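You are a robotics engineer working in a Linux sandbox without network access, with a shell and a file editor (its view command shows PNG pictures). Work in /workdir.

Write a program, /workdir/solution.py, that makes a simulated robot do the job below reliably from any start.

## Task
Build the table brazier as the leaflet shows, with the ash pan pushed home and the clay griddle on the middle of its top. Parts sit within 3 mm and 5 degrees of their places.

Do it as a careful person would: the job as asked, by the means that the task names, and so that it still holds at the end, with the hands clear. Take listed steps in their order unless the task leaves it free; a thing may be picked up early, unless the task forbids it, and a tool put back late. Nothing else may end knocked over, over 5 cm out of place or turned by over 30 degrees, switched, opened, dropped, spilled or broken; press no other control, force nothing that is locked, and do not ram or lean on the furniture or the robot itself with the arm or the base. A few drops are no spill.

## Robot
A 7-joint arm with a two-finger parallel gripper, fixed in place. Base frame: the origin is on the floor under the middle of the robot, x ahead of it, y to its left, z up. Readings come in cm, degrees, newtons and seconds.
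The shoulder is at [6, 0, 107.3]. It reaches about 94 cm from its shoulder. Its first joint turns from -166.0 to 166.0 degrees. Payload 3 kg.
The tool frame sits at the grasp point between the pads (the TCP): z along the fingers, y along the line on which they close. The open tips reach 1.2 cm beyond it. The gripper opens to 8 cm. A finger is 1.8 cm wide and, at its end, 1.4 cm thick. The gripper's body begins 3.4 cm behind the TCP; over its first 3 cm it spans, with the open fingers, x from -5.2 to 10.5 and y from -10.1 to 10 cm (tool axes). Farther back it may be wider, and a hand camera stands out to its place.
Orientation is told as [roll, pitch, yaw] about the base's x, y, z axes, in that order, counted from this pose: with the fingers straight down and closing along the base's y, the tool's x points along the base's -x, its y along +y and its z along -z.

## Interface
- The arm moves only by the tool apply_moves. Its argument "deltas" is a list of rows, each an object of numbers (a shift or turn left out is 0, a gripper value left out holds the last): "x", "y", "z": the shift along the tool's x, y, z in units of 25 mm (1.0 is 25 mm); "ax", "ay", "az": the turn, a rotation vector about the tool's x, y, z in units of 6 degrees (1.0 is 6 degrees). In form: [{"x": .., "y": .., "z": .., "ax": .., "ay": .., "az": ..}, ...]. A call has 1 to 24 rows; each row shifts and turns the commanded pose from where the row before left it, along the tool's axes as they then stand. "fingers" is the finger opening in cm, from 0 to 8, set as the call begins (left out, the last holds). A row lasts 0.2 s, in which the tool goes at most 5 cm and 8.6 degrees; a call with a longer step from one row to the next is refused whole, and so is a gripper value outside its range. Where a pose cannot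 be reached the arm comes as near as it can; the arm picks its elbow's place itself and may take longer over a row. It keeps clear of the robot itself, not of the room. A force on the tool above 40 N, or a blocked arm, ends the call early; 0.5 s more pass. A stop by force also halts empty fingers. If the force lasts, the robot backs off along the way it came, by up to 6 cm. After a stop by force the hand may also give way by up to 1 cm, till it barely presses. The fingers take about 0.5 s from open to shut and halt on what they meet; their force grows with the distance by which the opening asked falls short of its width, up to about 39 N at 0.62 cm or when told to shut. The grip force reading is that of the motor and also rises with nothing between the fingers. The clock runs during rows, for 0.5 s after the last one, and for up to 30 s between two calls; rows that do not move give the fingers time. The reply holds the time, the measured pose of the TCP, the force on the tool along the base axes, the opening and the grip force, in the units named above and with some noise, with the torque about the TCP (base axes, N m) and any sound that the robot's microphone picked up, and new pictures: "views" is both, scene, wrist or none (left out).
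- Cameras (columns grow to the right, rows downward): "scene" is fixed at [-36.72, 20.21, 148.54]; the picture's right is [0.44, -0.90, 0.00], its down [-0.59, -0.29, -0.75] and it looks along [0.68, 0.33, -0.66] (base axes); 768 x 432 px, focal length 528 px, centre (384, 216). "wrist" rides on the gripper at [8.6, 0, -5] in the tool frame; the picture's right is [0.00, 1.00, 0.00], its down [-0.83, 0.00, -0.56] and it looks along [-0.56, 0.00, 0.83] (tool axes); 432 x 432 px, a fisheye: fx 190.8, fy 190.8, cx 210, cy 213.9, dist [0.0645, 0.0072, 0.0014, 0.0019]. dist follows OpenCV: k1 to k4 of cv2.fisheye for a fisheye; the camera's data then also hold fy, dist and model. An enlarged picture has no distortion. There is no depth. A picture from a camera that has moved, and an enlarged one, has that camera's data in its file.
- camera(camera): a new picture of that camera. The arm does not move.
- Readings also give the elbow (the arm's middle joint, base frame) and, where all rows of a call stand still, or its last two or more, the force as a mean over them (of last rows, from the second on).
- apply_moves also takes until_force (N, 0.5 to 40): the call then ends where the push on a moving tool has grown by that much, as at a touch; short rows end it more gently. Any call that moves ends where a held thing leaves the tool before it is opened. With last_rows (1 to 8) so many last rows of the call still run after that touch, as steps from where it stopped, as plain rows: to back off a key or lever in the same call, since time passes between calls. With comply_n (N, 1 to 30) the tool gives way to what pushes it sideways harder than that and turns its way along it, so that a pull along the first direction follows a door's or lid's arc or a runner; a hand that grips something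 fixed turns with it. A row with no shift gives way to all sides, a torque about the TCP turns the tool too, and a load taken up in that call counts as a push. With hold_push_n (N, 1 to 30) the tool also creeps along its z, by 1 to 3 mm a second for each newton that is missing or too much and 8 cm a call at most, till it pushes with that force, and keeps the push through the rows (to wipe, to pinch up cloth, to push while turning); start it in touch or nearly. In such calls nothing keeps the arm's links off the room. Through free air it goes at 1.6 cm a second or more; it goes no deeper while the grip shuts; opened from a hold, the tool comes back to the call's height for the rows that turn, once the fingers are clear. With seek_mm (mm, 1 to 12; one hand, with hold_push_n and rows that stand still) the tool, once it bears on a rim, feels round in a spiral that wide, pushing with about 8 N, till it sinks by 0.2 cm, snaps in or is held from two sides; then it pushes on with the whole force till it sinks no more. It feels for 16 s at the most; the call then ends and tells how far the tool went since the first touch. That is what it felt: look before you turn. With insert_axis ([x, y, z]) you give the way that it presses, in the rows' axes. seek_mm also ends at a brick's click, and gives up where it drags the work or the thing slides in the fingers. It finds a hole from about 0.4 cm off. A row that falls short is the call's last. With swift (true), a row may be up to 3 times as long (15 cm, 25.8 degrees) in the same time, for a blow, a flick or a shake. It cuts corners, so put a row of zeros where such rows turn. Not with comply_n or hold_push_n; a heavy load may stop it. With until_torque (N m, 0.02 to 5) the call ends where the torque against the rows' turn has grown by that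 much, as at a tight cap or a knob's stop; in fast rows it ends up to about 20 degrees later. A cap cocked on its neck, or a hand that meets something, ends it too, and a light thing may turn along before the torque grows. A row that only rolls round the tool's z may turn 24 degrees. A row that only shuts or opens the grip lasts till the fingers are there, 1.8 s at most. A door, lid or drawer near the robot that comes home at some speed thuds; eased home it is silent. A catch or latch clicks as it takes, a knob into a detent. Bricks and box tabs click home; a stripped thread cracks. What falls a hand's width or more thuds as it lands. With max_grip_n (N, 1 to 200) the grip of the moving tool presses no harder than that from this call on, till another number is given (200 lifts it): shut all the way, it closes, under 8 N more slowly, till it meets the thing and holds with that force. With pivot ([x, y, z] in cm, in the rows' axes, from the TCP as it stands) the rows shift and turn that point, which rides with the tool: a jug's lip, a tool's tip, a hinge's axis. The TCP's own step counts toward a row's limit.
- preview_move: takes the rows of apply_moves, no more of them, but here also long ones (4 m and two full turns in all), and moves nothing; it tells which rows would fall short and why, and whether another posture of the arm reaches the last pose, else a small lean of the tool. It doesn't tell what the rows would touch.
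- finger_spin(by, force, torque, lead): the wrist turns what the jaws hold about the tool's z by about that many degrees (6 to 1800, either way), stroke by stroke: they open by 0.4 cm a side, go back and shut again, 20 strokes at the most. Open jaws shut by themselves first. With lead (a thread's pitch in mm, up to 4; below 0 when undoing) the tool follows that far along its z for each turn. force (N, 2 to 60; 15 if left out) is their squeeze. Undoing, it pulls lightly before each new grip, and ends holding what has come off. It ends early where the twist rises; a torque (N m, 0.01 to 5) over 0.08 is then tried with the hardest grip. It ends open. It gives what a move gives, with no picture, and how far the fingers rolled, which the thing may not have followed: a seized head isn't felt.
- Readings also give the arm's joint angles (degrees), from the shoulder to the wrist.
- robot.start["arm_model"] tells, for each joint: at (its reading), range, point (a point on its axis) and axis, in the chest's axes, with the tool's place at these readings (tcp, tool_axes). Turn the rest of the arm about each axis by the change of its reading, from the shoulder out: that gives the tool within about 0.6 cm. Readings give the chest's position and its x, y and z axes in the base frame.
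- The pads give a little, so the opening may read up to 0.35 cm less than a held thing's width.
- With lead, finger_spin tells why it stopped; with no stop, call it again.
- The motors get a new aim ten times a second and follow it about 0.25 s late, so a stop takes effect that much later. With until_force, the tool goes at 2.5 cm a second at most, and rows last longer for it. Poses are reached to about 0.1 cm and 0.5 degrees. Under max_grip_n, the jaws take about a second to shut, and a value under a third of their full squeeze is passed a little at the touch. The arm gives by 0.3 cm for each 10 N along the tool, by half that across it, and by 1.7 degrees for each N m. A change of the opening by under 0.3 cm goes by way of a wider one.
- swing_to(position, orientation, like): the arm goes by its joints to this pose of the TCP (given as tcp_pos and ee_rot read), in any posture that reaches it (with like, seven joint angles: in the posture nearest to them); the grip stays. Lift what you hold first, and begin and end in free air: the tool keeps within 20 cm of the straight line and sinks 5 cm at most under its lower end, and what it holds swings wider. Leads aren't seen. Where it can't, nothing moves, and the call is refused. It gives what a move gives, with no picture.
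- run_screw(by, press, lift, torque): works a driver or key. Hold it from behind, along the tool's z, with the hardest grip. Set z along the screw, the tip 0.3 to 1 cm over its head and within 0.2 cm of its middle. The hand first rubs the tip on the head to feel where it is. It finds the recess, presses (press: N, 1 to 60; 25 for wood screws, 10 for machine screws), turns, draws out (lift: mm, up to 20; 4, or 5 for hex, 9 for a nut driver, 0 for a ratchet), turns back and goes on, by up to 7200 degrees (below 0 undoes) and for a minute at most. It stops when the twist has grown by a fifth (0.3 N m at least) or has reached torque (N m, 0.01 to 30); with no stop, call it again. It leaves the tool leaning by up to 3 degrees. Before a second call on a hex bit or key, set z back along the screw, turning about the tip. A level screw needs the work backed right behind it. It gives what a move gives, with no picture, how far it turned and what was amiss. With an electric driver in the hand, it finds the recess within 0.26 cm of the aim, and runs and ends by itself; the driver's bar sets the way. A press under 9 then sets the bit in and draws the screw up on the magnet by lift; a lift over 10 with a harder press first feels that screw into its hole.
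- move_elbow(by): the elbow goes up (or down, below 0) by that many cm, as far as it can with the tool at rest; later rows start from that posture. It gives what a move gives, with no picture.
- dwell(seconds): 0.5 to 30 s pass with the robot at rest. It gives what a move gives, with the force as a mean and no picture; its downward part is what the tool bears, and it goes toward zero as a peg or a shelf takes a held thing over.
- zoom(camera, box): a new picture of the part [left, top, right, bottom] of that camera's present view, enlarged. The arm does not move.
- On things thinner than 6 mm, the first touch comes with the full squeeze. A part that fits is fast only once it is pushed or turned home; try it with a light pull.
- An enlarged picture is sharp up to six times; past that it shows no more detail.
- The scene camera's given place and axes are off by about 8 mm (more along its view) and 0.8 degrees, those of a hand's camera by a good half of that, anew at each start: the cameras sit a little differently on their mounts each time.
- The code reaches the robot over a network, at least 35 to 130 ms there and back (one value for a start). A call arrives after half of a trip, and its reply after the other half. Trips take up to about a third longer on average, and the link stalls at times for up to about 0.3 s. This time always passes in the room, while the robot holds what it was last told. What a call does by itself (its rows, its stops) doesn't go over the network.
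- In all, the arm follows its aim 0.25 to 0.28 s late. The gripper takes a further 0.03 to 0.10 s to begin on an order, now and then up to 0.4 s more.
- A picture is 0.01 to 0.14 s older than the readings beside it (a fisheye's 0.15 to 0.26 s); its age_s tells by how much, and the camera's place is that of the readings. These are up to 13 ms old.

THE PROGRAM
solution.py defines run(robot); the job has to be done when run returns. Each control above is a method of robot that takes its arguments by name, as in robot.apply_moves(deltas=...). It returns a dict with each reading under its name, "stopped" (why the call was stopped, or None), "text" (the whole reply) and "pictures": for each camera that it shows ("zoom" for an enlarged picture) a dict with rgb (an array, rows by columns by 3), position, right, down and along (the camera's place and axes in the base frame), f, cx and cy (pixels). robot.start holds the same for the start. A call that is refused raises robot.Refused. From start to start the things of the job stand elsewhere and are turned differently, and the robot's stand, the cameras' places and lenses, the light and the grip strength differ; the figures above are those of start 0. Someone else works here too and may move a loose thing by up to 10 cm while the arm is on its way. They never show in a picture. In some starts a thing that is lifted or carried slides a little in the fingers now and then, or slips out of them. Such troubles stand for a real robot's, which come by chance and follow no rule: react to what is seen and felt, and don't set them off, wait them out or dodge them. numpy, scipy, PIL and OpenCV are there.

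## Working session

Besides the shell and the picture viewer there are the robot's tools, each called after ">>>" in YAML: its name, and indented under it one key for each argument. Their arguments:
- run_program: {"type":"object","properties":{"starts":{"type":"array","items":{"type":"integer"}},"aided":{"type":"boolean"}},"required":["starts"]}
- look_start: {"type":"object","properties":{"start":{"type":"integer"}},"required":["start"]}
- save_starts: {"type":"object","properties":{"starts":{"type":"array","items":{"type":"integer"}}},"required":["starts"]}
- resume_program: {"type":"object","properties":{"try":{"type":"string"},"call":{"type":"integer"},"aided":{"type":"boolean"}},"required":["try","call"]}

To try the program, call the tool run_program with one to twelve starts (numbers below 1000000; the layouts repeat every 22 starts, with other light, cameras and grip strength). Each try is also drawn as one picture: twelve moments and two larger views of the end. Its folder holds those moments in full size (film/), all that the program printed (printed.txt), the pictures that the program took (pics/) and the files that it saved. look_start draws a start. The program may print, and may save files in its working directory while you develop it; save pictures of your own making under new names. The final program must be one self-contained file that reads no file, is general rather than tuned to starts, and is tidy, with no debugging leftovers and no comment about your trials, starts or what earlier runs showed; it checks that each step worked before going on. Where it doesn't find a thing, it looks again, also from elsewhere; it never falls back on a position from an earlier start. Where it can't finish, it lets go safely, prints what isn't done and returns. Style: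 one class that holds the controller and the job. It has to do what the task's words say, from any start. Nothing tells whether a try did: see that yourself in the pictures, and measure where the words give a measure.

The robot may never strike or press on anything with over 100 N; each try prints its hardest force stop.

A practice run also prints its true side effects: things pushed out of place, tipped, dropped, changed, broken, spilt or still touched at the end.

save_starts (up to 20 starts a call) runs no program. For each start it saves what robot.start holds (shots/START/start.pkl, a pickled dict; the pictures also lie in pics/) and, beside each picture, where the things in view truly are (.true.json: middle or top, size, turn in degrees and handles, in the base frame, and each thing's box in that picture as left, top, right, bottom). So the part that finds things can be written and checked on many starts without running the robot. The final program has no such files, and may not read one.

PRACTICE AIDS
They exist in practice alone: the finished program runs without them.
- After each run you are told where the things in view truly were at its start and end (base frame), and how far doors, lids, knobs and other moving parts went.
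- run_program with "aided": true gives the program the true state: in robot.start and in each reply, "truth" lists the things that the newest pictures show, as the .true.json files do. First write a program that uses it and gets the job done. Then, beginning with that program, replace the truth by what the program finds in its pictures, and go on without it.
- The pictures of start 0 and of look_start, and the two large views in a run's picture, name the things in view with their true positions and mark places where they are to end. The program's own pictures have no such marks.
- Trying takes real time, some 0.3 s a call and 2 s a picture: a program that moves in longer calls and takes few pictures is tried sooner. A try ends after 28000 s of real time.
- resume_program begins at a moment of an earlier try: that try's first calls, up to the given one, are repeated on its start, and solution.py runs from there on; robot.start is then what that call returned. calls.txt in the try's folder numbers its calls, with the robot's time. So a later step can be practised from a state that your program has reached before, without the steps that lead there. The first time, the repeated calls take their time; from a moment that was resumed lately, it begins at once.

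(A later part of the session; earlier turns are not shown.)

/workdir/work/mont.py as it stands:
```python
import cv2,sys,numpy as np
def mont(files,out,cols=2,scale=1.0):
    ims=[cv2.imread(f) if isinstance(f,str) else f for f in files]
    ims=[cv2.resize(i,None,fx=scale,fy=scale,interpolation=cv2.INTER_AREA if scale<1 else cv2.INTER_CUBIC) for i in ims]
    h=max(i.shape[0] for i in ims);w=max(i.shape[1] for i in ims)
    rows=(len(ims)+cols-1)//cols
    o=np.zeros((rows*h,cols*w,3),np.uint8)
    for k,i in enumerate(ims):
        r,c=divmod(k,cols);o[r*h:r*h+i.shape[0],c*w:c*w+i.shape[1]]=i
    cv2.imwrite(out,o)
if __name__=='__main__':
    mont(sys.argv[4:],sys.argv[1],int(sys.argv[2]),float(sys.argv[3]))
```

```bash
cd /workdir/src; cat h_move* j_plan*
```

```text
# ---------------------------------------------------------------- the job

KIT = ("pot frame", "griddle", "draught wall", "handle wall", "handle wall", "pierced wall", "rack", "grate",
       "ash pan")
TOLERANCES = {"ash pan": 0.22, "griddle": 0.2, "grate": 0.8}      # the grate is dark, and its walls keep it in place
SEARCH_STANCES = (((26, 0, 85), (26, -70, 60), (26, 70, 60)), ((34, 0, 55), (32, -120, 70), (32, 120, 70), (36, 30, 80)))
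TABLE_GUESS = 74.0
INLAND = 17.0                                  # the front wall, raised at the table's edge, could fall over it


class Builder:
    """Holds the robot and what is known of the table, and does the job."""

    def __init__(self, robot):
        self.robot, self.reply = robot, robot.start
        self.arm = arm_from(robot.start)
        self.bias = np.eye(4)
        self.lenses = {"wrist": np.eye(4), "scene": np.eye(4)}
        self.things, self.done, self.attempts = [], [], []
        self.base = self.held = self.dropped = self.ground = None
        self.table = thing("table", shift(0, -99, TABLE_GUESS))

    # ------------------------------------------------------------ moving

    def reading(self):
        pose = shift(*self.reply["tcp_pos"])
        pose[:3, :3] = Rotation.from_euler("xyz", self.reply["ee_rot"], degrees=True).as_matrix()
        return pose @ DOWN

    def tool(self):
        return self.reading() @ self.bias

    def joints(self):
        return np.radians(self.reply["joint angles"])

    def level(self):
        return self.table.pose[2, 3]

    def others(self, *left_out):
        return [item for item in self.things if item is not self.held and all(item is not x for x in left_out)]

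    def send(self, poses, **options):
        """Takes the tool through these poses, a row each. Tells whether nothing stopped it."""
        rows = []
        for before, after in zip([self.tool()] + poses, poses):
            step = inverse(before) @ after
            values = np.r_[step[:3, 3] / 2.5, np.degrees(rotation_vector(step)) / 6]
            rows.append(dict(zip(("x", "y", "z", "ax", "ay", "az"), map(float, values))))
        for first in range(0, len(rows), 24):
            self.reply = self.robot.apply_moves(deltas=rows[first:first + 24], **options)
            if self.reply["stopped"]:
                break
        if self.held:
            item = self.held
            item.pose = self.tool() @ item.in_hand
            if "left the tool" in (self.reply["stopped"] or "") or self.reply["grip_width"] < 0.3 * item.grip.width:
                self.held, self.dropped = None, item
                raise RuntimeError(f"the {item.kind} slipped out of the fingers")
        return not self.reply["stopped"]

    def glide(self, goal, pace=1.5, **options):
        """A straight move at `pace` cm a row."""
        return self.send(between(self.tool(), goal, pace, 4 * pace if pace < 1.5 else 6), **options)

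    def step(self, offset, pace=1.5, **options):
        """A straight move by an offset, with no turn."""
        return self.glide(shift(*offset) @ self.tool(), pace, **options)

    def bear(self, poses, force, **options):
        """Takes the tool through these poses while it keeps pressing down with this force."""
        return self.send(poses, hold_push_n=force, insert_axis=(-self.tool()[2, :3]).tolist(), **options)

    def rest(self, rows=1, **options):
        self.reply = self.robot.apply_moves(deltas=[{"x": 0.0}] * rows, **options)

    def hand_room(self, tool, opening, obstacles):
        """The least gap between the hand and the obstacles or the table, which the fingers may come close to."""
        hand, table = blocks_at(tool, hand_boxes(opening)), blocks_of([self.table])
        body = clearance(hand[:len(HAND)], np.r_[obstacles, table])
        return body if body < -3 else min(body, clearance(hand[len(HAND):], obstacles), clearance(hand[len(HAND):], table) + 0.6)

    def arm_room(self, joints, obstacles, load=None):
        """The least gap between the wrist, with the blocks of its load, and the obstacles or the table."""
        solid = np.r_[obstacles, blocks_of([self.table])]
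        return min(clearance(wrist_blocks(self.arm, joints), solid) - 0.5, 4 if load is None else clearance(load, solid))

    def ease(self, chains, openings, obstacles):
        """For chains of tool poses: how well the robot fits in at the worst of each; it does above 0.3."""
        merits = np.full(len(chains), 1.5)
        for n, opening in enumerate(np.broadcast_to(openings, len(chains))):
            for tool in chains[n][::-1]:
                if merits[n] > 0:
                    merits[n] = min(merits[n], self.hand_room(tool, opening, obstacles))
        stops = [(n, tool) for n in np.flatnonzero(merits > 0) for tool in chains[n]]
        if stops:
            owners, (joints, slack) = [n for n, _ in stops], postures(self.arm, [tool for _, tool in stops])
            np.minimum.at(merits, owners, slack / 12)
            for n, angles in zip(owners, joints):
                if merits[n] > 0:
                    merits[n] = min(merits[n], self.arm_room(angles, obstacles))
        return merits

    def load(self, tool):
        """The blocks of what the hand holds, as it sits there and as it may come to hang."""
        item = self.held
        return item and np.concatenate([blocks_at(tool @ seat, item.part.boxes)
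                                        for seat in (item.in_hand, inverse(item.grip.carried))])

    def inland(self, poses):
        """The poses, moved back so that the load does not hang near the table's edge."""
        walked, centre = lengths(poses), carry(inverse(self.tool()), middle(self.held))
        depths = np.array([carry(inverse(self.table.pose) @ pose, centre)[1] for pose in poses])
        back = np.min([INLAND - depths, 2 * walked, 0.6 * (walked[-1] - walked)], 0)
        return [shift(*max(amount, 0) * self.table.pose[:3, 1]) @ pose for amount, pose in zip(back, poses)]

    def ways(self, goal):
        """Ways to a goal (up, across by the joints, down) as poses and rough joint angles.

        The lowest come first, and before all those that do not tip the load to and fro.
        """
        start = self.tool()
        outer = np.array([self.joints(), postures(self.arm, goal)[0][0]])
        low, high = sorted((start[2, 3], goal[2, 3]))
        rises = sorted(product((0, 1.5, 3, 6, 9, 13, 18, 24), (0, 5)), key=sum)
        heights = [(low, 0)] + [(high + rise, inward) for rise, inward in rises]
        for steady, (top, inward) in product((True, False) if self.held else (False,), heights):
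            ends, inner = [start, goal], outer.copy()
            for n, pose in enumerate(ends):
                lift = max(top - pose[2, 3], 0) * Z - inward * outward(self.arm, pose)
                raised = [shift(*share * lift) @ pose for share in (1, 0.75, 0.5, 0.25)]
                angles, slack = postures(self.arm, raised, outer[n])
                if lift.any() and slack.max() > 2:
                    ends[n], inner[n] = raised[np.argmax(slack > 2)], angles[np.argmax(slack > 2)]
            across = np.linspace(*inner, int(np.degrees(np.ptp(inner, axis=0).max()) / 4) + 3)[1:-1]
            arc = [ends[0], *forward(self.arm, across)[0], ends[1]]
            arc = steadied(arc) if steady else arc
            slope = 1.5 * np.minimum(lengths(arc), lengths(arc[::-1])[::-1])
            arc = [shift(z=np.clip(top - pose[2, 3], 0, most)) @ pose for pose, most in zip(arc, slope)]
            up, down = [start] + between(start, ends[0], 2, 9), between(ends[1], goal, 3, 9)
            poses = up + arc[1:] + down
            joints = np.r_[np.linspace(outer[0], inner[0], len(up)), across, np.linspace(inner[1], outer[1], len(down) + 1)]
            if self.held and self.held.kind == "draught wall":
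                yield self.inland(poses), joints
                if top < high + 5:
                    continue
            yield poses, joints

    def route(self, goal):
        """The first way to a goal that keeps clear, or else the least bad one, and its merit."""
        obstacles, best = blocks_of(self.others()), (-9, None)
        for poses, seeds in self.ways(goal):
            joints, slack = postures(self.arm, poses, seeds)
            gaps = [min(self.hand_room(pose, self.reply["grip_width"], obstacles), self.arm_room(angles, obstacles, self.load(pose)))
                    for pose, angles in zip(poses, joints)]
            wanted = [min(min(gaps[end], 0.6) + aside(pose, poses[end]) / 4 for end in (0, -1)) for pose in poses]
            lacking = np.maximum(np.minimum(wanted, 2) - gaps, 0)
            strained = np.any(slack[3:] < 0) or np.degrees(np.abs(np.diff(joints, axis=0)).max()) > 45
            merit = -lacking.max() - lacking.sum() / 30 - 0.7 * strained
            best = max(best, (merit, poses), key=lambda way: way[0])
            if merit > -0.25:
                break
        return best

    def travel(self, goal, **options):
        merit, poses = self.route(goal)
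        if merit < -3:
            raise RuntimeError("there is no free way for the arm")
        if merit < -0.8:
            options["until_force"] = 5
        if not self.send(paced(poses, *((2.5, 6) if self.held else (4, 8))), **options):
            raise RuntimeError(f"the arm was stopped on its way ({self.reply['stopped']})")
        distance, angle = gap(self.tool(), goal)
        if distance > 1.5 or angle > 4:
            raise RuntimeError("the arm did not arrive")

    # ------------------------------------------------------------ planning

    def cover(self, item, pose):
        """How many points of other walls lie over a lying wall in this pose, so that they would come up with it."""
        points = [points_of(other) for other in self.others(item) if lies(other) and lies(item)]
        x, y, z = carry(inverse(pose), np.concatenate(points + [np.zeros((0, 3))])).T
        return np.sum((np.abs(x) < 6.9) & (np.abs(z - WALL_HEIGHT / 2) < 5.1) & (y * np.sign(pose[2, 1]) > SHEET))

    def holds(self, item, poses, grips):
        """For each pose of an item and each grip, how well the hand comes to it. What was tried before counts less."""
        chains = [[pose @ last for last in (grip.scoop + grip.rise)[-1:]] + approach(grip, pose) for pose in poses for grip in grips]
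        merits = self.ease(chains, [grip.opening for grip in grips] * len(poses), blocks_of(self.others(item)))
        for attempt in self.attempts:
            merits -= 0.55 * np.array([np.abs((chain[-1] - attempt) * (5, 5, 5, 1)).max() < 0.8 for chain in chains])
        tall = blocks_of([other for other in self.others(item) if other.kind != "rack"])
        for n, (pose, grip) in enumerate(product(poses, grips)):
            if merits[n] > 0 and grip.scoop:
                raised = blocks_at(pose @ grip.scoop[-1] @ inverse(grip.carried), item.part.boxes)
                merits[n] = min(merits[n], 1 + 3 * clearance(raised, tall))
        return merits.reshape(len(poses), len(grips)) - 2 * np.array([[self.cover(item, pose) > 2] for pose in poses])

    def fittings(self, item, places):
        """The grips on an item, each with one of these places and how well it brings the item there."""
        grips = [Record(**vars(grip), place=place @ twin)
                 for grip in grips_for(item) for place in places for twin in SYMMETRY[item.kind]]
        chains = np.array([[pose @ grip.carried for pose in way_home(item.kind, self.base.pose @ grip.place, grip.short)]
                           for grip in grips])
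        _, firsts, alike = np.unique(chains.round(3), axis=0, return_index=True, return_inverse=True)
        merits = self.ease(chains[firsts], [grips[n].release for n in firsts], blocks_of(self.others(item)))
        for grip, merit in zip(grips, merits[alike.ravel()]):
            grip.merit = merit
        return grips

    def best_grip(self, item, grips, need):
        """The best of these grips among those that reach the item where it is, or None."""
        ranked = [(min(merit, grip.merit) + (merit + grip.merit) / 10 - grip.cost
                   - gap(item.pose, self.base.pose @ grip.place)[1] / 900, grip)
                  for grip, merit in zip(grips, self.holds(item, [item.pose], grips)[0]) if merit > need]
        return max(ranked, key=lambda option: option[0])[1] if ranked else None

    def borne(self, item, pose):
        """Would the table, or the rack or the base if the item rests on that, bear it in this pose?"""
        centre = carry(pose @ inverse(item.pose), middle(item))
        if lowest(blocks_at(pose, item.part.boxes)) > self.level() + 0.6:
            if self.on_base(item):
                return np.abs(carry(inverse(self.base.pose), centre)[:2]).max() < 6
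            return any(np.all(np.abs(carry(inverse(rack.pose), centre)[:2]) < (5.8, 4.6 if lies_flat(item) else 9))
                       for rack in self.things if rack.kind == "rack")
        return (cv2.pointPolygonTest(self.ground, tuple(centre[:2]), True) > 3
                or item.fallen and abs(carry(inverse(self.base.pose), centre)[0]) < 42
                and 2 < carry(inverse(self.table.pose), centre)[1] < 12)

    def free(self, item, poses, margin):
        """Those of the poses in which an item is borne and clear of all else."""
        obstacles = blocks_of(self.others(item))
        return [pose for pose in poses
                if self.borne(item, pose) and clearance(blocks_at(pose, item.part.boxes), obstacles) > margin]

    def slide_for(self, item, grips, need, leans):
        """The shortest slide that brings an item within reach of one of the grips: a press and a shift, or None."""
        obstacles = blocks_of(self.others(item))
        if leans:
            ways, steps = [sign * unit(np.cross(item.pose[:3, 1], Z)) for sign in (1, -1)], np.arange(2, 5.1, 0.5)
            presses = [shove for way in ways for shove in shoves_for(item, way)]
        else:
            ways, steps = [self.base.pose[:3, :3] @ turn(Z, angle)[:3, 0] for angle in range(0, 360, 15)], np.arange(2, 27, 2)
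            presses = presses_for(item, outward(self.arm, item.pose), heading(self.base.pose[:3, 0]))
        for press, merit in zip(presses, self.holds(item, [np.eye(4)], presses)[0]):
            press.merit = min(merit, 1) - press.cost if merit > need else -9
        presses = sorted((press for press in presses if press.merit > -9), key=lambda press: -press.merit)[:80]
        margin, best = min(0.8, clearance(blocks_of([item]), obstacles)) - 0.2, (-9, None)
        grips = list({np.array([grip.pose] + grip.rise).tobytes(): grip for grip in grips}.values())
        costs = np.array([grip.cost for grip in grips]) - min(grip.cost for grip in grips)
        for length in steps if presses else ():
            poses = [shift(*length * way) @ item.pose for way in ways]
            kept = [bool(self.free(item, [pose], margin - 0.2 * leans)) for pose in poses]
            ways, poses = list(compress(ways, kept)), list(compress(poses, kept))
            if not ways or best[0] > 1.2 - length / 20:
                break
            merits = self.holds(item, poses, grips)
            merits = np.where(merits > need, np.minimum(merits, 1.2) - costs / 2, -9).max(1)
            for n in np.argsort(-merits)[:4]:
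                if merits[n] - length / 20 > best[0] + 0.01:
                    fitting = [press for press in presses if press.way is None or press.way is ways[n]]
                    chains = [[shift(*part * length * ways[n]) @ press.pose for part in (1, 0.66, 0.33)] for press in fitting]
                    usable = np.flatnonzero(self.ease(chains, 0, obstacles) > need)
                    if len(usable):
                        best = merits[n] - length / 20, (fitting[usable[0]], length * ways[n])
        return best[1]

    def resting_places(self, item):
        """Poses in which an item can be put down: a wall flat on the rack, all else on the table."""
        if item.kind.endswith("wall"):
            flat = shift(z=RACK_TOP + SHEET + 0.05) @ turn(X, 90 * np.sign(item.pose[2, 1])) @ shift(z=-WALL_HEIGHT / 2)
            return self.free(item, [rack.pose @ shift(x, y) @ turn(Z, yaw) @ flat for rack in self.things if rack.kind == "rack"
                                    for x in (0, 2.8, -2.8, 5.5, -5.5) for y in (0, 4.4, -4.4) for yaw in range(0, 360, 45)], 0)
        rest = RESTS[item.kind][0][0]
        return self.free(item, [self.base.pose @ shift(x, y) @ turn(Z, yaw) @ rest for x in range(-40, 51, 3)
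                                for y in range(-20, 31, 3) for yaw in range(0, 360, 30)], 1.2)

    def stopover_for(self, item, grips, need):
        """A grip and a pose at which to put an item down, so that one of these grips reaches it; or None."""
        firsts = by_the_notch(item) if item.kind.endswith("wall") else grips_for(item)
        firsts = [grip for grip, merit in zip(firsts, self.holds(item, [item.pose], firsts)[0]) if merit > need]
        poses = self.resting_places(item) if firsts else []
        poses.sort(key=lambda pose: np.linalg.norm(pose[:2, 3] - item.pose[:2, 3]) + gap(pose, item.pose)[1] / 20)
        best = None
        for batch in (poses[n:n + 30] for n in range(0, len(poses), 30)):
            for pose, later in zip(batch, self.holds(item, batch, grips).max(1)):
                if later > (best[0] if best else need):
                    merits = self.holds(item, [pose], firsts)[0]
                    n = np.argmax(np.minimum(merits, 1) - [grip.cost / 2 for grip in firsts] - 9 * (merits < need))
                    if min(later, merits[n]) > (best[0] if best else need):
                        best = min(later, merits[n]), firsts[n], pose
            if best and best[0] > 0.9:
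                break
        return best and best[1:]
```

```bash
cd /workdir/src; cat i_look*; cd ../work; cat make.py sm.sh lg.sh show.sh
```

```text
    # ------------------------------------------------------------ looking

    def view_of(self, picture, name):
        seat = shift(*picture["position"])
        seat[:3, :3] = Rotation.from_matrix(np.c_[picture["right"], picture["down"], picture["along"]]).as_matrix()
        if name == "wrist":
            self.bias = inverse(self.reading()) @ seat @ inverse(CAMERA_MOUNT)
        boxes = hand_boxes(self.reply["grip_width"])
        return Record(rgb=cv2.GaussianBlur(picture["rgb"].astype(np.float32), (0, 0), 0.7), name=name, seat=seat,
                      f=picture["f"], cx=picture["cx"], cy=picture["cy"], dist=picture.get("dist"),
                      cone=np.cos(np.radians(61)), camera=seat @ self.lenses[name],
                      hand=(self.tool(), np.delete(boxes, [3, 4], 0) if name == "wrist" else boxes))

    def enlarge(self, view, points):
        """An enlargement round these points, as a list of one view or none."""
        local = carry(inverse(view.camera), points)
        pixels = project(view, local)
        pixels = pixels[in_picture(view, local, pixels, 0)]
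        if len(pixels) < 2:
            return []
        size = np.array(view.rgb.shape[1::-1])
        half = np.clip(np.ptp(pixels, axis=0).max() / 2 + 10, 36, 160)
        centre = np.clip((pixels.min(0) + pixels.max(0)) / 2, half, size - half)
        box = [int(value) for value in np.r_[centre - half, centre + half]]
        return [self.view_of(self.robot.zoom(camera=view.name, box=box)["pictures"]["zoom"], view.name)]

    def look(self, *targets):
        """The hand camera's view, and an enlargement of each set of points."""
        self.rest(views="wrist")
        view = self.view_of(self.reply["pictures"]["wrist"], "wrist")
        return [view] + [close for points in targets for close in self.enlarge(view, points)]

    def stance(self, target, distance, azimuth, elevation):
        """The tool pose from which the hand camera sees a point well clear of the fingers."""
        bearing = heading(target - self.arm.points[0]) + azimuth
        return (shift(*target) @ turn(Z, bearing) @ turn(Y, elevation - 65) @ DOWN @ turn(Y, -25)
                @ shift(z=-distance) @ turn(Y, 25) @ shift(*-CAMERA_MOUNT[:3, 3]))

    def look_round(self, target, stances, *targets):
        """Views of a point from those of the stances that the arm can take."""
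        views = []
        for stance in stances:
            pose = self.stance(target, *stance)
            if self.ease([[pose]], 8, blocks_of(self.others()))[0] > 0.7:
                self.travel(pose)
                views += self.look(*targets)
        return views

    def find_base(self):
        scene = self.robot.start["pictures"]["scene"]
        aim = scene["position"] + np.multiply(scene["along"], (TABLE_GUESS - scene["position"][2]) / scene["along"][2])
        shoulder = shift(*self.arm.points[0])
        for swing, radius in ((0, 50), (-25, 55), (25, 45), (-55, 50), (55, 50)):
            self.travel(shoulder @ turn(Z, heading(aim - shoulder[:3, 3]) + swing) @ shift(radius, 0, 5) @ DOWN, fingers=8.0)
            views = self.look()
            base = search(views, "base", np.r_[self.tool()[:2, 3], TABLE_GUESS], 28, [])
            if base and base.score > SURE["base"]:
                return base, views
        raise RuntimeError("the base is nowhere to be seen")

    def calibrate(self):
        """Measures the base, and with it how the cameras sit. Gives the views that it took."""
        self.base, views = self.find_base()
        base = self.base
        leaflet = thing("leaflet", base.pose @ LEAFLET)
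        self.things = [base, leaflet]
        stances = ((23, 80, 62), (22, 0, 85), (26, 0, 48), (23, -80, 62))
        views += self.look_round(carry(base.pose, (0, 0, 7)), stances, points_of(base))
        base.pose, lens = fit(views[1:], base.part, base.pose, (2, 2, 2, 0, 0, 10), ROUGH + FINE, [],
                              lens_freedom=(0.5, 0.5, 0.5, 1, 1, 1))
        self.lenses["wrist"] = lens
        for view in views:
            view.camera = view.seat @ lens
        if support(views[1:], base.part, base.pose, [])[0] < SURE["base"]:
            raise RuntimeError("the base could not be measured")
        self.table = table_edge([view for view in views[1:] if view.dist is not None], base, screens_of([base]))
        leaflet.pose, _ = fit(views, leaflet.part, base.pose @ LEAFLET, (2, 2, 0.1, 3, 0.1, 3), (2.5, 2) + ROUGH,
                              screens_of([base]))
        return views

    def missing(self):
        kinds = list(KIT)
        for kind in self.done + [item.kind for item in self.things]:
            if kind in kinds:
                kinds.remove(kind)
        return kinds

    def spot(self, views, centre, radius, strictness):
        """Adds those of the missing parts that the views show."""
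        wide = [view for view in views if view.dist is not None]
        for kind in self.missing():
            item = search(wide, kind, centre, radius, self.others())
            if item and item.score > strictness * convincing(item):
                self.things.append(item)

    def survey(self, views):
        """Looks over the table until the whole kit is found."""
        rounds = ((((20, 2), (30, -45, 75)), ((32, 8), (34, 0, 60)), ((20, 4), (31, 45, 68))),
                  (((-20, 3), (32, 0, 75)), ((18, -3), (26, 0, 88)), ((36, 0), (30, -30, 72)), ((22, 12), (30, 20, 65))),
                  (((-22, 8), (28, 40, 65)), ((0, 12), (27, -60, 75)), ((20, -4), (27, -70, 60)), ((38, 0), (28, 40, 65))))
        for spots, strictness in zip(rounds, (1, 0.9, 0.7)):
            if self.missing():
                for (x, y), stance in spots:
                    views = views + self.look_round(carry(self.base.pose, (x, y, 0)), [stance])
                self.spot(views, carry(self.base.pose, (10, 3, 0)), 45, strictness)

    def viewpoint(self, item, tried):
        """The stance that shows most of an item, and from a side that was not yet tried."""
        target, points = middle(item), points_of(item)[::7]
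        options = [self.stance(target, distance, azimuth, elevation) for distance in (20, 26)
                   for azimuth in range(-90, 91, 30) for elevation in (45, 60, 75)]
        merits = np.minimum(self.ease([[pose] for pose in options], 8, blocks_of(self.others())), 1.4)
        for n, pose in enumerate(options):
            eye = carry(pose, CAMERA_MOUNT[:3, 3])
            seen = 1 - hidden(points, eye, screens_of(self.others(item))).mean()
            fresh = min([np.linalg.norm(unit(eye - target) - unit(old - target)) for old in tried] + [0.6])
            facing = min(abs(unit(eye - target) @ item.pose[:3, 1]), 0.4) if item.kind.endswith("wall") else 0
            merits[n] += 3 * (seen + fresh + facing) - np.linalg.norm(eye - target) / 20 - 9 * (merits[n] < 0.6)
        return options[int(np.argmax(merits))]

    def remeasure(self, item, views, radius=0):
        """Corrects an item's pose from fresh views, searching this far round it too. Tells whether it was found."""
        others = self.others(item)
        screens, guesses = screens_of(others), [item]
        if item.kind == "grate" and not item.placed:
            guesses += [thing(item.kind, item.pose @ slot, item.fallen) for slot in NEXT_SLOTS[1:]]
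        if radius:
            guesses += filter(None, [search(views, item.kind, np.r_[middle(item)[:2], self.level()], radius, others)])
        fits = [settled(views, guess, ROUGH[2:] + FINE[3:], screens) for guess in guesses]
        fits[0] = rocked(views, fits[0], screens)
        found = max(fits, key=lambda fitted: fitted.score + 0.04 * (fitted is fits[0]))
        latest = settled([view for view in views if np.array_equal(view.seat, views[-1].seat)], found, (), screens)
        faint = 0.4 if item.kind == "pierced wall" and not item.fallen else 0.8
        if found.score < convincing(found) or latest.count > 40 and latest.score < faint * convincing(found):
            return False
        become(item, found)
        return True

    def locate(self, item, place):
        """Looks at an item and corrects its pose. Gives the views.

        What has fallen, or was put on the base and seems out of place, is looked at from a second side.
        """
        views, tried = [], []
        for _ in range(4):
            before = middle(item)
            self.travel(self.viewpoint(item, tried))
            views += self.look(points_of(item))
            tried.append(views[-1].camera[:3, 3])
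            if item.placed:
                self.follow_base(views)
            if item.fallen and len(tried) < 2:
                continue
            if not self.remeasure(item, views, 0 if item.placed and len(tried) < 2 else 14):
                views = views[-2:]
            elif np.linalg.norm(middle(item) - before) > 4:
                tried = []
            elif len(tried) > 1 or not item.placed or self.offset(item, place) > 1.5 or self.at_home(item, place):
                for other in filter(lies, self.others(item)):
                    if np.linalg.norm(middle(other) - middle(item)) < 15:
                        self.remeasure(other, views)
                return views
        self.dropped = item
        raise RuntimeError(f"the {item.kind} is not where it was")

    def find_again(self):
        """Looks round for the item that has fallen or is lost, however it may lie now, and at what it may have moved."""
        item, self.dropped = self.dropped, None
        self.things, views = self.others(item), []
        centre = np.r_[middle(item)[:2], self.level()]
        for stances, radius in zip(SEARCH_STANCES, (14, 24)):
            views += self.look_round(centre + 5 * Z, stances)
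            self.follow_base(views)
            others = self.others()
            found = [search(views, item.kind, centre, radius, others), search_fallen(views, item.kind, centre, radius, others)]
            for place in (place for kind, place in STEPS[len(self.done):][:2] if kind == item.kind):
                pose = self.base.pose @ place @ shift(y=-PAN_SHORT * (item.kind == "ash pan"))
                found.append(settled(views, thing(item.kind, pose, placed=True), ROUGH[1:] + FINE[3:], screens_of(others)))
            found = [fitted for fitted in found if fitted and lowest(blocks_of([fitted])) > self.level() - 1]
            best = max(found, key=lambda fitted: fitted.score - 0.05 * fitted.fallen, default=None)
            if best and best.score > convincing(best) + 0.1 * (radius < 20):
                self.things.append(best)
                break
        for other in self.others(self.base, best):
            if np.linalg.norm(middle(other) - centre) < 24 and other.kind in KIT:
                self.remeasure(other, views)

    def from_afar(self, item):
        """The fixed camera's view of an item, trued up on the base, as a list of one view or none."""
        base = self.base
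        whole = self.view_of(self.robot.start["pictures"]["scene"], "scene")
        points = np.r_[points_of(item), points_of(base)]
        views = self.enlarge(whole, np.r_[points + 2 * Z, points - 2 * Z])
        views = [view for view in views if true_up(view, base, screens_of(self.things, base))]
        for view in views:
            self.lenses["scene"] = inverse(view.seat) @ view.camera
        return views

    def follow_base(self, views):
        """Corrects the pose of the base, and of all that is built on it."""
        base, screens = self.base, screens_of(self.things, self.base)
        latest = [view for view in views if view.dist is not None][-1:]
        pose, _ = fit(views, base.part, base.pose, (0.3, 0.3, 0.03, 0, 0, 1), ROUGH[3:] + FINE[3:], screens)
        share, count = support(latest, base.part, pose, screens)
        if share < 0.4 and count > 150:
            rough = [fit(latest, base.part, base.pose @ shift(x, y), FLAT, (2.5, 2) + ROUGH + FINE[4:], screens)[0]
                     for x, y in product(np.arange(-9, 10, 3), repeat=2)]
            shares = [support(latest, base.part, guess, screens)[0] for guess in rough]
            if max(shares) > max(share + 0.15, 0.45):
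                pose = rough[np.argmax(shares)]
        moved = pose @ inverse(base.pose)
        for item in self.things:
            if item.placed or item is base:
                item.pose = moved @ item.pose

    def sight(self, over_base=True):
        """Measures how the held item sits in the fingers, and the base in the same pictures."""
        item, tool = self.held, self.tool()
        posts = points_of(self.base)[self.base.part.points[:, 2] > POST_TOP - 0.2]
        views = self.look(np.r_[points_of(item), posts]) if over_base else self.look()
        tool = self.tool()
        item.pose = tool @ item.in_hand
        if over_base:
            self.follow_base(views)
            views += self.from_afar(item)
        item.pose = in_fingers(views, item, tool @ shift(z=PAD), screens_of(self.things, item))
        item.in_hand = inverse(tool) @ item.pose
        return views

import sys,glob,pickle,base64
src=''.join(open(f).read() for f in sorted(glob.glob('/workdir/src/*.py')))
a=sys.argv[1:]
if 'final' not in a:
    src+=open('/workdir/work/debug.py').read()
    for x in a:
        if x.endswith('.py'): src+=open(x).read()
        if ':' in x:
            run,call=x.split(':')
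            st=pickle.load(open(f'/workdir/runs/{run}/state{call}.pkl','rb'))
            from dev import load
            st['arm']=vars(load('a','e')['arm_from'](pickle.load(open('/workdir/shots/0/start.pkl','rb'))))
            src=src.replace('self.arm = arm_from(robot.start)','self.arm = None')
            src+=f'RESUME=({call},{base64.b64encode(pickle.dumps(st))!r})\n'
open('/workdir/solution.py','w').write(src)
compile(src,'s','exec');print(len(src.split('\n')),'lines')
#!/bin/bash
# summary of runs
for p in "$@"; do for d in /workdir/runs/$p*; do echo "== $(basename $d) $(tail -1 $d/printed.txt)"; python3 - $d <<'P'
import sys,re
out=[];n=0
for l in open(sys.argv[1]+'/log.txt'):
    m=re.match(r' +#(\d+)',l)
    if m: n=int(m[1])
    if l.startswith('INSTALL'): out.append('| '+l[8:].split(' call')[0].split()[0][:5]+'@%s'%l.split('call ')[1].split()[0])
    elif l.startswith('TAKE'): out.append('T')
    elif l.startswith('SWEEP'): out.append('w'+l.split()[1][0])
    elif l.startswith('SLIDE'): out.append('slide')
    elif l.startswith('SIGHT'): out.append('s')
    elif l.startswith('SPOT') and '[]' not in l: out.append('spot'+l[l.index('['):].strip())
    elif l.startswith('REMEASURE') and 'False' in l: out.append('lost')
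    elif l.startswith('RAISE'): out.append('<%d %s>'%(n,l[9:].strip()))
    elif l.startswith('   route'): out.append('route'+l.split()[1])
    elif re.match(r'\w*Error|\w*Refused',l): out.append(l.strip()[:200])
    if m and re.search('thud|above 40|blocked',l): out.append('!%d'%n)
print(' '.join(out)[:900])
P
done; done
#!/bin/bash
# usage: lg.sh runprefix [from-regex] [lines] [width]; calls are joined with the held pose
cd /workdir/runs/$1*; python3 - "$2" "${3:-80}" "${4:-200}" <<'P'
import sys,re
L=[]
for l in open('log.txt').read().split('\n'):
    if re.match(r'  File|    [a-z~^]| {6,}[~^]',l) or "'views'" in l: continue
    l=re.sub(r'insert_axis.: \[.*?\]','',l); l=re.sub(r'; the commanded pose.*?one| T \[.*?\]| q +(?=$| )| q \[.*?\]|: the force on the tool changed by as.*|apply|\{\}|\'','',l).replace('until_force','uf').replace('the force on the tool changed by as much as asked','F').replace('stopped in row','STOP')
    if l.startswith('      @') and L: L[-1]=re.sub(r'\(.*?\)','@'+l[8:],L[-1],count=1)
    else: L.append(re.sub(' +',' ',l))
k=next((i for i,l in enumerate(L) if re.search(sys.argv[1],l)),0)
print('\n'.join(l[:int(sys.argv[3])] for l in L[k:k+int(sys.argv[2])]))
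P
#!/bin/bash
# usage: show.sh run glob cols scale
cd /workdir/runs/$1*; python3 /workdir/work/mont.py /workdir/work/m1.png ${3:-2} ${4:-0.5} $2
```

```bash
cd /workdir/work; cat debug.py; python3 make.py; ls /workdir | head -80; wc /workdir/solution.py
```

```text
# ================================================================ development only
import pickle, time, traceback, os, warnings; warnings.simplefilter("ignore", UserWarning)
_LOG = open('log.txt', 'w'); _N = [0]; _CALLS = [0]; _B = [None]
def _log(*a): print(*a, file=_LOG, flush=True)
def _rel(P, ref=None):
    if ref is None: ref = _B[0].base.pose if _B[0].base else np.eye(4)
    D = inverse(ref) @ P
    return '(%.2f %.2f %.2f | %.1f %.1f %.1f)' % (*D[:3, 3], *Rotation.from_matrix(D[:3, :3]).as_euler('xyz', degrees=True))
def _overlay(v, things):
    im = np.clip(v.rgb[..., ::-1], 0, 255).astype(np.uint8).copy()
    im = cv2.resize(im, None, fx=1.5, fy=1.5, interpolation=cv2.INTER_CUBIC)
    for o in things:
        m = match(v, v.camera, o.part, o.pose, screens_of(things, o), 0.1)
        if m is None: continue
        hit = (m.clear > 0.12) & (np.abs(m.offsets) < np.maximum(1.1, 0.06 * m.scale))
        for p, h in zip(m.pixels, hit): cv2.circle(im, tuple(np.round(((p + .5) * 1.5 - .5) * 8).astype(int)), 8, (0, 255, 0) if h else (255, 0, 255), -1, cv2.LINE_AA, 3)
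    return im
def _save(label, views, things):
    ims = [_overlay(v, things) for v in views[-6:]]
    if not ims: return
    h = max(i.shape[0] for i in ims)
    _N[0] += 1; name = 'd%03d_%s' % (_N[0], label.replace(' ', '_'))
    cv2.imwrite(name + '.jpg', np.hstack([np.pad(i, ((0, h - i.shape[0]), (0, 0), (0, 0))) for i in ims]))
    pickle.dump(([dict(vars(v), rgb=np.round(v.rgb).astype(np.uint8)) for v in views], _state(_B[0])), open(name + '.pkl', 'wb'))
    return name
def _state(b):
    return dict(lenses=b.lenses, bias=b.bias, things=[{k: (vars(v) if isinstance(v, Record) else v) for k, v in vars(t).items() if k != 'part'} for t in b.things],
                held=[t is b.held for t in b.things], dropped=[t is b.dropped for t in b.things], rest={k: v for k, v in vars(b).items() if k not in ('robot', 'reply', 'arm', 'bias', 'lenses', 'things', 'base', 'held', 'dropped', 'scene', 'calibrate', 'survey', 'table', '_truth') and not callable(v)}, table=b.table.pose)
class _Robot:
    def __init__(s, r): s.r = r; s.start = r.start; s.Refused = r.Refused
    def __getattr__(s, n):
        def f(**k):
            r = getattr(s.r, n)(**k); _CALLS[0] += 1
            if n not in ('zoom', 'camera', 'preview_move'):
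                T = shift(*r['tcp_pos']); T[:3, :3] = Rotation.from_euler('xyz', r['ee_rot'], degrees=True).as_matrix()
                _log('   #%d t%.1f %s%s %s' % (_CALLS[0], r['t'], n[:5], len(k.get('deltas', '')), {a: (round(v, 2) if isinstance(v, float) else v) for a, v in k.items() if a != 'deltas'}), _rel(T), 'F', r.get('mean force', r['ft_force']), 'T', r['wrist_torque'], 'w', r['grip_width'], r['grasp_force'],
                     'q', np.round(r['joint angles']).astype(int).tolist() if len(k.get('deltas', '')) > 6 else '', r['stopped'] or '',
                     ' '.join(l for l in r['text'].split('\n') if any(w in l for w in ('reach', 'sound', 'heard', 'thud', 'click', 'short'))))
            if r.get('truth'): _B[0]._truth = r['truth']
            return r
        return f
def _truth_of(kind):
    return [(t['centre'], t['yaw'], t['tilt']) for t in getattr(_B[0], '_truth', []) if kind in t['name']]
def _err(it):
    T = _truth_of(it.kind)
    if not T: return ''
    c, yaw, tilt = min(T, key=lambda t: np.linalg.norm(middle(it) - t[0]))
    return 'err %s tilt %.0f/%d' % ((middle(it) - c).round(1), slant(it.pose[:3, 2]), tilt)
def _wrap(name, before=None, after=None):
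    f = getattr(Builder, name, None)
    if f is None: return
    def g(self, *a, **k):
        ctx = before(self, *a, **k) if before else None
        try: r = f(self, *a, **k)
        except RuntimeError as e:
            if not getattr(e, 'told', 0): _log('RAISE in', name, e); e.told = 1
            raise
        if after: after(self, ctx, r, *a, **k)
        return r
    setattr(Builder, name, g)
_VIEWS = [[]]
_wrap('look', after=lambda s, c, r, *a, **k: _VIEWS.__setitem__(0, r))
_wrap('calibrate', after=lambda s, c, r: _log('CAL', _rel(s.base.pose, np.eye(4)), 'lens', _rel(s.lenses['wrist'], np.eye(4)), 'table', _rel(s.table.pose)))
_wrap('spot', after=lambda s, c, r, views, *a: _log('SPOT', _save('spot', [v for v in views if v.dist is not None], s.things), 'missing', s.missing(), *['\n     %s %.2f %s' % (t.kind, getattr(t, 'score', 0), _rel(t.pose)) for t in s.things]))
_wrap('remeasure', before=lambda s, it, v, *a, **k: it.pose, after=lambda s, c, r, it, v, *a, **k: _log('REMEASURE', it.kind, r, _rel(it.pose), 'change', _rel(it.pose, c), _err(it), _save('re_' + it.kind, v, s.things)))
def _sight(s, c, r, *a, **k):
    it = s.held
    _log('SIGHT', it.kind, 'base', _rel(s.base.pose, c[1]), 'item', _rel(it.pose), 'from grip', _rel(it.in_hand @ it.grip.carried, np.eye(4)), ['%.2f/%d' % support([v], it.part, it.pose, screens_of(s.things, it), True) for v in r], _err(it), _save('sight_' + it.kind, r, s.things))
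_wrap('sight', before=lambda s, *a, **k: (s.held.in_hand, s.base.pose), after=_sight)
_wrap('follow_base', before=lambda s, *a: s.base.pose, after=lambda s, c, r, v: _log('   BASE', _rel(s.base.pose, c), '%.2f/%d' % support(v, s.base.part, s.base.pose, screens_of(s.things, s.base))))
_wrap('slide', before=lambda s, it, press, off, *a: _log('SLIDE', it.kind, _rel(press.pose @ DOWN), (off @ s.base.pose[:3, :3]).round(1), 'shove' * (press.way is not None)))
_ALL = [[]]
_wrap('look_round', after=lambda s, c, r, *a, **k: _ALL[0].extend(r))
def _again(s):
    _log('AGAIN call', _CALLS[0]); pickle.dump(_state(s), open('state%d.pkl' % _CALLS[0], 'wb')); _ALL[0] = []; return s.dropped
_wrap('find_again', before=_again, after=lambda s, c, r: _log('FOUND', *['%s %.2f %s fallen %s placed %s %s' % (t.kind, t.score, _rel(t.pose), t.fallen, t.placed, _err(t)) for t in s.things[-1:] if t.kind == c.kind and hasattr(t, 'score')], _save('again', _ALL[0], s.things)))
_wrap('glide', after=lambda s, c, r, *a, **k: _log('      @', _rel(s.held.pose)) if s.held else None)
_wrap('sweep', after=lambda s, c, r, *a: _log('SWEEP', r, _rel(s.held.pose)))
_wrap('route', after=lambda s, c, r, *a: _log('   route %.1f %d' % (r[0], len(r[1]))) if r[0] < -0.2 else None)
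_wrap('take', before=lambda s, it, grip, *a: _log('TAKE', it.kind, _rel(grip.carried @ DOWN, np.eye(4)), 'open', grip.opening, 'scoop %.0f short %.1f' % (gap(grip.pose, grip.carried)[1], grip.short)))
def _install(s, it, *a, **k):
    _log('INSTALL', getattr(it, 'kind', it), 'call', _CALLS[0], 'cpu %.0f' % time.process_time()); pickle.dump(_state(s), open('state%d.pkl' % _CALLS[0], 'wb'))
_wrap('install', before=_install)
def _round(s, *a, **k):
    _log('ROUND call', _CALLS[0]); pickle.dump(_state(s), open('state%d.pkl' % _CALLS[0], 'wb'))
_wrap('choose', before=_round)
for _n in ('push_home', 'put_down', 'travel', 'enter', 'sink', 'let_go', 'locate', 'advance'): _wrap(_n)
_print = print
def print(*a, **k):
    if k or a[0].__class__ is str and a[0].startswith(('calls', 'Not done')): _print(*a, **k)
    else: _log('PRINT', *a)
def run(robot):
    b = _B[0] = Builder(_Robot(robot)); t0 = time.time()
    try:
        if RESUME:
            import base64
            st = pickle.loads(base64.b64decode(RESUME[1])); _CALLS[0] = RESUME[0] + 1
            b.lenses, b.bias = st['lenses'], st['bias']; vars(b).update(st['rest']); b.arm = Record(**st['arm'])
            b.things = [Record(part=(FALLEN if t.get('fallen') else SHAPES)[t['kind']], **{k: (Record(**v) if isinstance(v, dict) else v) for k, v in t.items()}) for t in st['things']]
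            for t in b.things: t.fallen = getattr(t, 'fallen', False)
            b.dropped = next((t for t, d in zip(b.things, st.get('dropped', [hasattr(t, 'origin') for t in b.things])) if d), None)
            b.base = b.things[0]; b.table.pose = st.get('table', b.base.pose @ shift(y=-18.9))
            for t in b.things: t.pose[:3, :3] = Rotation.from_matrix(t.pose[:3, :3]).as_matrix()
            if 'done' not in st['rest']:
                n = sum(t.placed for t in b.things); b.things = [t for t in b.things if not t.placed]; b.done = [k for k, _ in STEPS[:n]]
            for k, p in STEPS[:len(b.done)]: b.base.part = joined(b.base.part, SHAPES[k], p)
            b.calibrate = lambda *a: []
            b.robot.start = dict(b.robot.start, pictures=robot.camera(camera='scene')['pictures'])
        EXPERIMENT(b)
    except Exception:
        traceback.print_exc(file=_LOG); _print(traceback.format_exc()[-100:])
    print('calls', _CALLS[0], 't', b.reply['t'], 'real %.0f cpu %.0f' % (time.time() - t0, time.process_time()))
def EXPERIMENT(b): b.build()
RESUME = None
2162 lines
pics
runs
shots
solution.py
src
start0
work
  2161  14871 118399 /workdir/solution.py
```

>>> run_program:
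  starts: [400,408,310,104,301,411]
  aided: true

```text
start 400: the program ran to its end; ended at 730 s after 349 calls; force stops 0; side effects: none; picture: runs/051_start400/film.png
truly, at the start (base frame, cm): pierced wall middle [43.0, 37.2, 79.3], turned 0.0 degrees; handle wall middle [31.1, 58.2, 75.5], turned -168.0 degrees; handle wall middle [42.8, 29.0, 75.8], turned 38.0 degrees; draught wall middle [43.0, 33.9, 79.3], turned 0.0 degrees; ash pan middle [58.5, 41.1, 75.7], turned 0.0 degrees; fire grate middle [56.0, 58.0, 75.5], turned 0.0 degrees; pot frame middle [1.0, 57.5, 75.0], turned 0.0 degrees; clay griddle middle [3.0, 39.0, 75.5], turned 20.0 degrees; wall rack middle [43.0, 40.0, 75.1], turned 0.0 degrees; brazier base middle [23.5, 44.1, 79.9], turned 0.0 degrees
truly, at the end (base frame, cm): handle wall middle [16.8, 45.4, 80.3], turned 89.0 degrees; draught wall middle [23.3, 38.8, 80.3], turned -1.0 degrees; ash pan middle [23.5, 43.3, 77.5], turned -1.0 degrees; pot frame middle [23.6, 45.3, 85.9], turned -1.0 degrees; clay griddle middle [23.6, 45.2, 88.5], turned 1.0 degrees; brazier base middle [23.5, 44.0, 79.9], turned -1.0 degrees; wall rack middle [43.0, 39.9, 75.1], turned 0.0 degrees; brazier leaflet middle [26.5, 75.4, 87.3], turned 0.0 degrees
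calls 349 t 730.2 real 982 cpu 177

start 408: the program ran to its end; ended at 647 s after 331 calls; force stops 0; side effects: none; picture: runs/051_start408/film.png
truly, at the start (base frame, cm): pierced wall middle [42.0, 34.8, 79.3], turned 4.0 degrees; handle wall middle [41.6, 54.6, 75.5], turned -169.0 degrees; handle wall middle [41.5, 42.6, 79.3], turned 4.0 degrees; draught wall middle [42.2, 31.5, 79.3], turned 4.0 degrees; ash pan middle [58.8, 38.5, 75.7], turned -25.0 degrees; fire grate middle [58.0, 60.4, 75.5], turned 84.0 degrees; pot frame middle [0.0, 56.8, 75.0], turned -5.0 degrees; clay griddle middle [2.5, 34.5, 75.5], turned 110.0 degrees; brazier base middle [23.5, 44.1, 79.9], turned 0.0 degrees; wall rack middle [41.8, 37.6, 75.1], turned 4.0 degrees
truly, at the end (base frame, cm): handle wall middle [16.7, 45.6, 80.3], turned 90.0 degrees; handle wall middle [30.2, 45.5, 80.3], turned -90.0 degrees; draught wall middle [23.5, 39.0, 80.3], turned 0.0 degrees; ash pan middle [23.4, 43.5, 77.5], turned 0.0 degrees; fire grate middle [23.6, 45.6, 81.1], turned -1.0 degrees; pot frame middle [23.5, 45.6, 85.9], turned 0.0 degrees; clay griddle middle [23.5, 45.6, 88.5], turned -179.0 degrees; brazier base middle [23.5, 44.2, 79.9], turned 0.0 degrees; wall rack middle [41.9, 37.5, 75.1], turned 3.0 degrees; brazier leaflet middle [25.3, 76.0, 87.3], turned -1.0 degrees
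calls 331 t 647.3 real 859 cpu 146

start 310: the program ran to its end; ended at 700 s after 318 calls; force stops 0; side effects: none; picture: runs/051_start310/film.png
truly, at the start (base frame, cm): pierced wall middle [47.2, 40.8, 79.3], turned -4.0 degrees; handle wall middle [44.5, 59.5, 75.5], turned -52.0 degrees; handle wall middle [47.8, 48.6, 79.3], turned -4.0 degrees; draught wall middle [47.0, 37.5, 79.3], turned -4.0 degrees; ash pan middle [63.4, 40.8, 75.7], turned 173.0 degrees; fire grate middle [62.5, 63.8, 75.5], turned 102.0 degrees; pot frame middle [6.0, 62.5, 75.0], turned 0.0 degrees; clay griddle middle [4.9, 42.5, 75.5], turned 106.0 degrees; hinge fork middle [-15.7, 42.5, 76.8], turned 0.0 degrees; ring bracket middle [-16.1, 52.6, 75.7], turned 4.0 degrees; column sleeve middle [-25.0, 43.5, 77.7], turned 0.0 degrees; hinge pin middle [-35.0, 40.7, 74.9], turned 0.0 degrees; brazier base middle [28.5, 49.1, 79.9], turned 0.0 degrees
truly, at the end (base frame, cm): handle wall middle [21.7, 50.6, 80.3], turned 90.0 degrees; handle wall middle [35.2, 50.5, 80.3], turned -90.0 degrees; draught wall middle [28.5, 44.0, 80.3], turned 0.0 degrees; ash pan middle [28.5, 48.4, 77.5], turned 0.0 degrees; pot frame middle [28.5, 50.5, 85.9], turned 0.0 degrees; clay griddle middle [28.4, 50.5, 88.5], turned -179.0 degrees; brazier base middle [28.5, 49.1, 79.9], turned 0.0 degrees; wall rack middle [47.4, 43.4, 75.1], turned -4.0 degrees; brazier leaflet middle [31.5, 80.4, 87.3], turned 0.0 degrees
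calls 318 t 699.4 real 907 cpu 171

start 104: the program ran to its end; ended at 567 s after 280 calls; force stops 0; side effects: none; picture: runs/051_start104/film.png
truly, at the start (base frame, cm): pierced wall middle [58.9, 5.3, 79.3], turned -35.0 degrees; handle wall middle [60.8, 7.9, 79.3], turned -35.0 degrees; handle wall middle [70.1, 20.1, 75.5], turned -99.0 degrees; draught wall middle [57.0, 2.5, 79.3], turned -35.0 degrees; ash pan middle [72.1, -3.8, 75.7], turned -39.0 degrees; fire grate middle [87.5, 13.4, 75.5], turned -68.0 degrees; pot frame middle [42.8, 52.2, 75.0], turned -44.0 degrees; clay griddle middle [29.5, 34.3, 75.5], turned 22.0 degrees; wall rack middle [60.5, 7.6, 75.1], turned -35.0 degrees; brazier base middle [51.4, 25.2, 79.9], turned -45.0 degrees
truly, at the end (base frame, cm): handle wall middle [47.7, 31.0, 80.3], turned 45.0 degrees; draught wall middle [47.8, 21.5, 80.3], turned -45.0 degrees; ash pan middle [51.0, 24.7, 77.5], turned -45.0 degrees; fire grate middle [52.4, 26.2, 81.1], turned -45.0 degrees; pot frame middle [52.5, 26.2, 85.9], turned -45.0 degrees; clay griddle middle [52.5, 26.1, 88.5], turned -46.0 degrees; brazier base middle [51.5, 25.2, 79.9], turned -45.0 degrees; wall rack middle [60.5, 7.5, 75.1], turned -35.0 degrees; brazier leaflet middle [75.6, 45.2, 87.3], turned -45.0 degrees
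calls 280 t 567.0 real 732 cpu 121

start 301: the program ran to its end; ended at 744 s after 261 calls; force stops 0; side effects: none; picture: runs/051_start301/film.png
truly, at the start (base frame, cm): pierced wall middle [58.3, 7.0, 79.3], turned -52.0 degrees; handle wall middle [60.9, 9.0, 79.3], turned -52.0 degrees; handle wall middle [76.1, 12.3, 75.5], turned -45.0 degrees; draught wall middle [55.7, 5.0, 79.3], turned -52.0 degrees; ash pan middle [72.2, -6.4, 75.7], turned -41.0 degrees; fire grate middle [91.9, 16.7, 75.5], turned -114.0 degrees; pot frame middle [44.9, 50.6, 75.0], turned -45.0 degrees; clay griddle middle [33.3, 35.6, 75.5], turned -25.0 degrees; hinge fork middle [15.4, 51.8, 76.8], turned -45.0 degrees; ring bracket middle [22.3, 59.2, 75.7], turned -41.0 degrees; brazier base middle [51.4, 25.2, 79.9], turned -45.0 degrees; column sleeve middle [9.5, 59.0, 77.7], turned -45.0 degrees
truly, at the end (base frame, cm): pierced wall middle [57.0, 30.8, 80.3], turned -45.0 degrees; handle wall middle [57.2, 21.3, 80.3], turned -135.0 degrees; handle wall middle [47.6, 31.0, 80.3], turned 45.0 degrees; draught wall middle [67.9, 15.6, 74.6], turned -51.0 degrees; ash pan middle [72.2, -6.4, 75.7], turned -41.0 degrees; fire grate middle [91.9, 16.7, 75.5], turned -114.0 degrees; pot frame middle [44.9, 50.6, 75.0], turned -45.0 degrees; clay griddle middle [33.3, 35.6, 75.5], turned -25.0 degrees; wall rack middle [60.3, 8.6, 75.1], turned -51.0 degrees; brazier base middle [51.4, 25.2, 79.9], turned -45.0 degrees; brazier leaflet middle [75.6, 45.2, 87.3], turned -45.0 degrees
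Not done: draught wall, ash pan, grate, pot frame, griddle
calls 261 t 743.5 real 925 cpu 325

start 411: the program ran to its end; ended at 660 s after 311 calls; force stops 0; side effects: none; picture: runs/051_start411/film.png
truly, at the start (base frame, cm): pierced wall middle [58.3, 7.0, 79.3], turned -52.0 degrees; handle wall middle [60.9, 9.0, 79.3], turned -52.0 degrees; handle wall middle [76.1, 12.3, 75.5], turned -45.0 degrees; draught wall middle [55.7, 5.0, 79.3], turned -52.0 degrees; ash pan middle [72.2, -6.4, 75.7], turned -41.0 degrees; fire grate middle [91.9, 16.7, 75.5], turned -114.0 degrees; pot frame middle [44.9, 50.6, 75.0], turned -45.0 degrees; clay griddle middle [33.3, 35.6, 75.5], turned -25.0 degrees; brazier base middle [51.4, 25.2, 79.9], turned -45.0 degrees; wall rack middle [60.5, 8.7, 75.1], turned -52.0 degrees
truly, at the end (base frame, cm): handle wall middle [57.2, 21.4, 80.3], turned -135.0 degrees; ash pan middle [50.8, 24.8, 77.5], turned -45.0 degrees; fire grate middle [52.3, 26.1, 81.1], turned -45.0 degrees; pot frame middle [52.3, 26.1, 85.9], turned -45.0 degrees; clay griddle middle [52.5, 26.1, 88.5], turned -46.0 degrees; brazier base middle [51.4, 25.2, 79.9], turned -45.0 degrees; wall rack middle [60.5, 8.7, 75.1], turned -52.0 degrees; brazier leaflet middle [75.6, 45.2, 87.3], turned -45.0 degrees
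calls 311 t 659.6 real 837 cpu 147
```

```bash
cd /workdir/work; ./sm.sh 051
```

```text
== 051_start104 calls 280 t 567.0 real 732 cpu 121
| pierc@20 T s | handl@47 T s wT | handl@74 T s s wT | draug@116 T s wT | ash@146 T s s | grate@183 slide T s s | pot@227 T s s | gridd@255 T s s
== 051_start301 calls 261 t 743.5 real 925 cpu 325
| pierc@20 T s wT | handl@48 T s | handl@75 T s s | draug@106 T <118 travel the draught wall slipped out of the fingers> slide T <153 take the fingers did not get the draught wall> T <168 take the fingers did not get the draught wall> T <182 take the fingers did not get the draught wall> T <197 take the fingers did not get the draught wall> T <212 take the fingers did not get the draught wall> <218 advance the hand cannot get at the draught wall> <225 advance the hand cannot get at the draught wall> <232 advance the hand cannot get at the draught wall> <239 advance the hand cannot get at the draught wall> <246 advance the hand cannot get at the draught wall> <253 advance the hand cannot get at the draught wall> <260 advance the hand cannot get at the draught wall>
== 051_start310 calls 318 t 699.4 real 907 cpu 171
| pierc@20 T s <39 glide the pierced wall slipped out of the fingers> | handl@49 T s wT | handl@79 slide T s s wT | draug@127 T s wT | ash@158 T s T s s route-0.7 | grate@210 slide T s s | pot@249 T s <262 travel the pot frame slipped out of the fingers> T s s | gridd@294 T s s
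== 051_start400 calls 349 t 730.2 real 982 cpu 177
| pierc@20 T route-0.2 s wT | handl@48 T s route-0.7 s wT | handl@99 T s route-0.2 s wT | draug@143 T s | ash@169 T s s | grate@203 T s s | pot@231 T s s | gridd@257 T <267 take the fingers did not get the griddle> route-0.7 T s route-0.7 s route-0.7 T s s T s s
== 051_start408 calls 331 t 647.3 real 859 cpu 146
| pierc@20 T s wT | handl@48 T s wF s wT | handl@95 slide slide slide T s s | draug@159 T s wF s wT | ash@199 T s T s s | grate@251 T s s | pot@282 T s s | gridd@307 T s s
== 051_start411 calls 311 t 659.6 real 837 cpu 147
| pierc@20 T s wT | handl@50 T s | handl@78 T s s wF s wT | draug@137 T s wT | ash@169 T s s | grate@204 slide T <225 glide the grate slipped out of the fingers> T s s | pot@259 T s s | gridd@285 T s route-0.7 s
```

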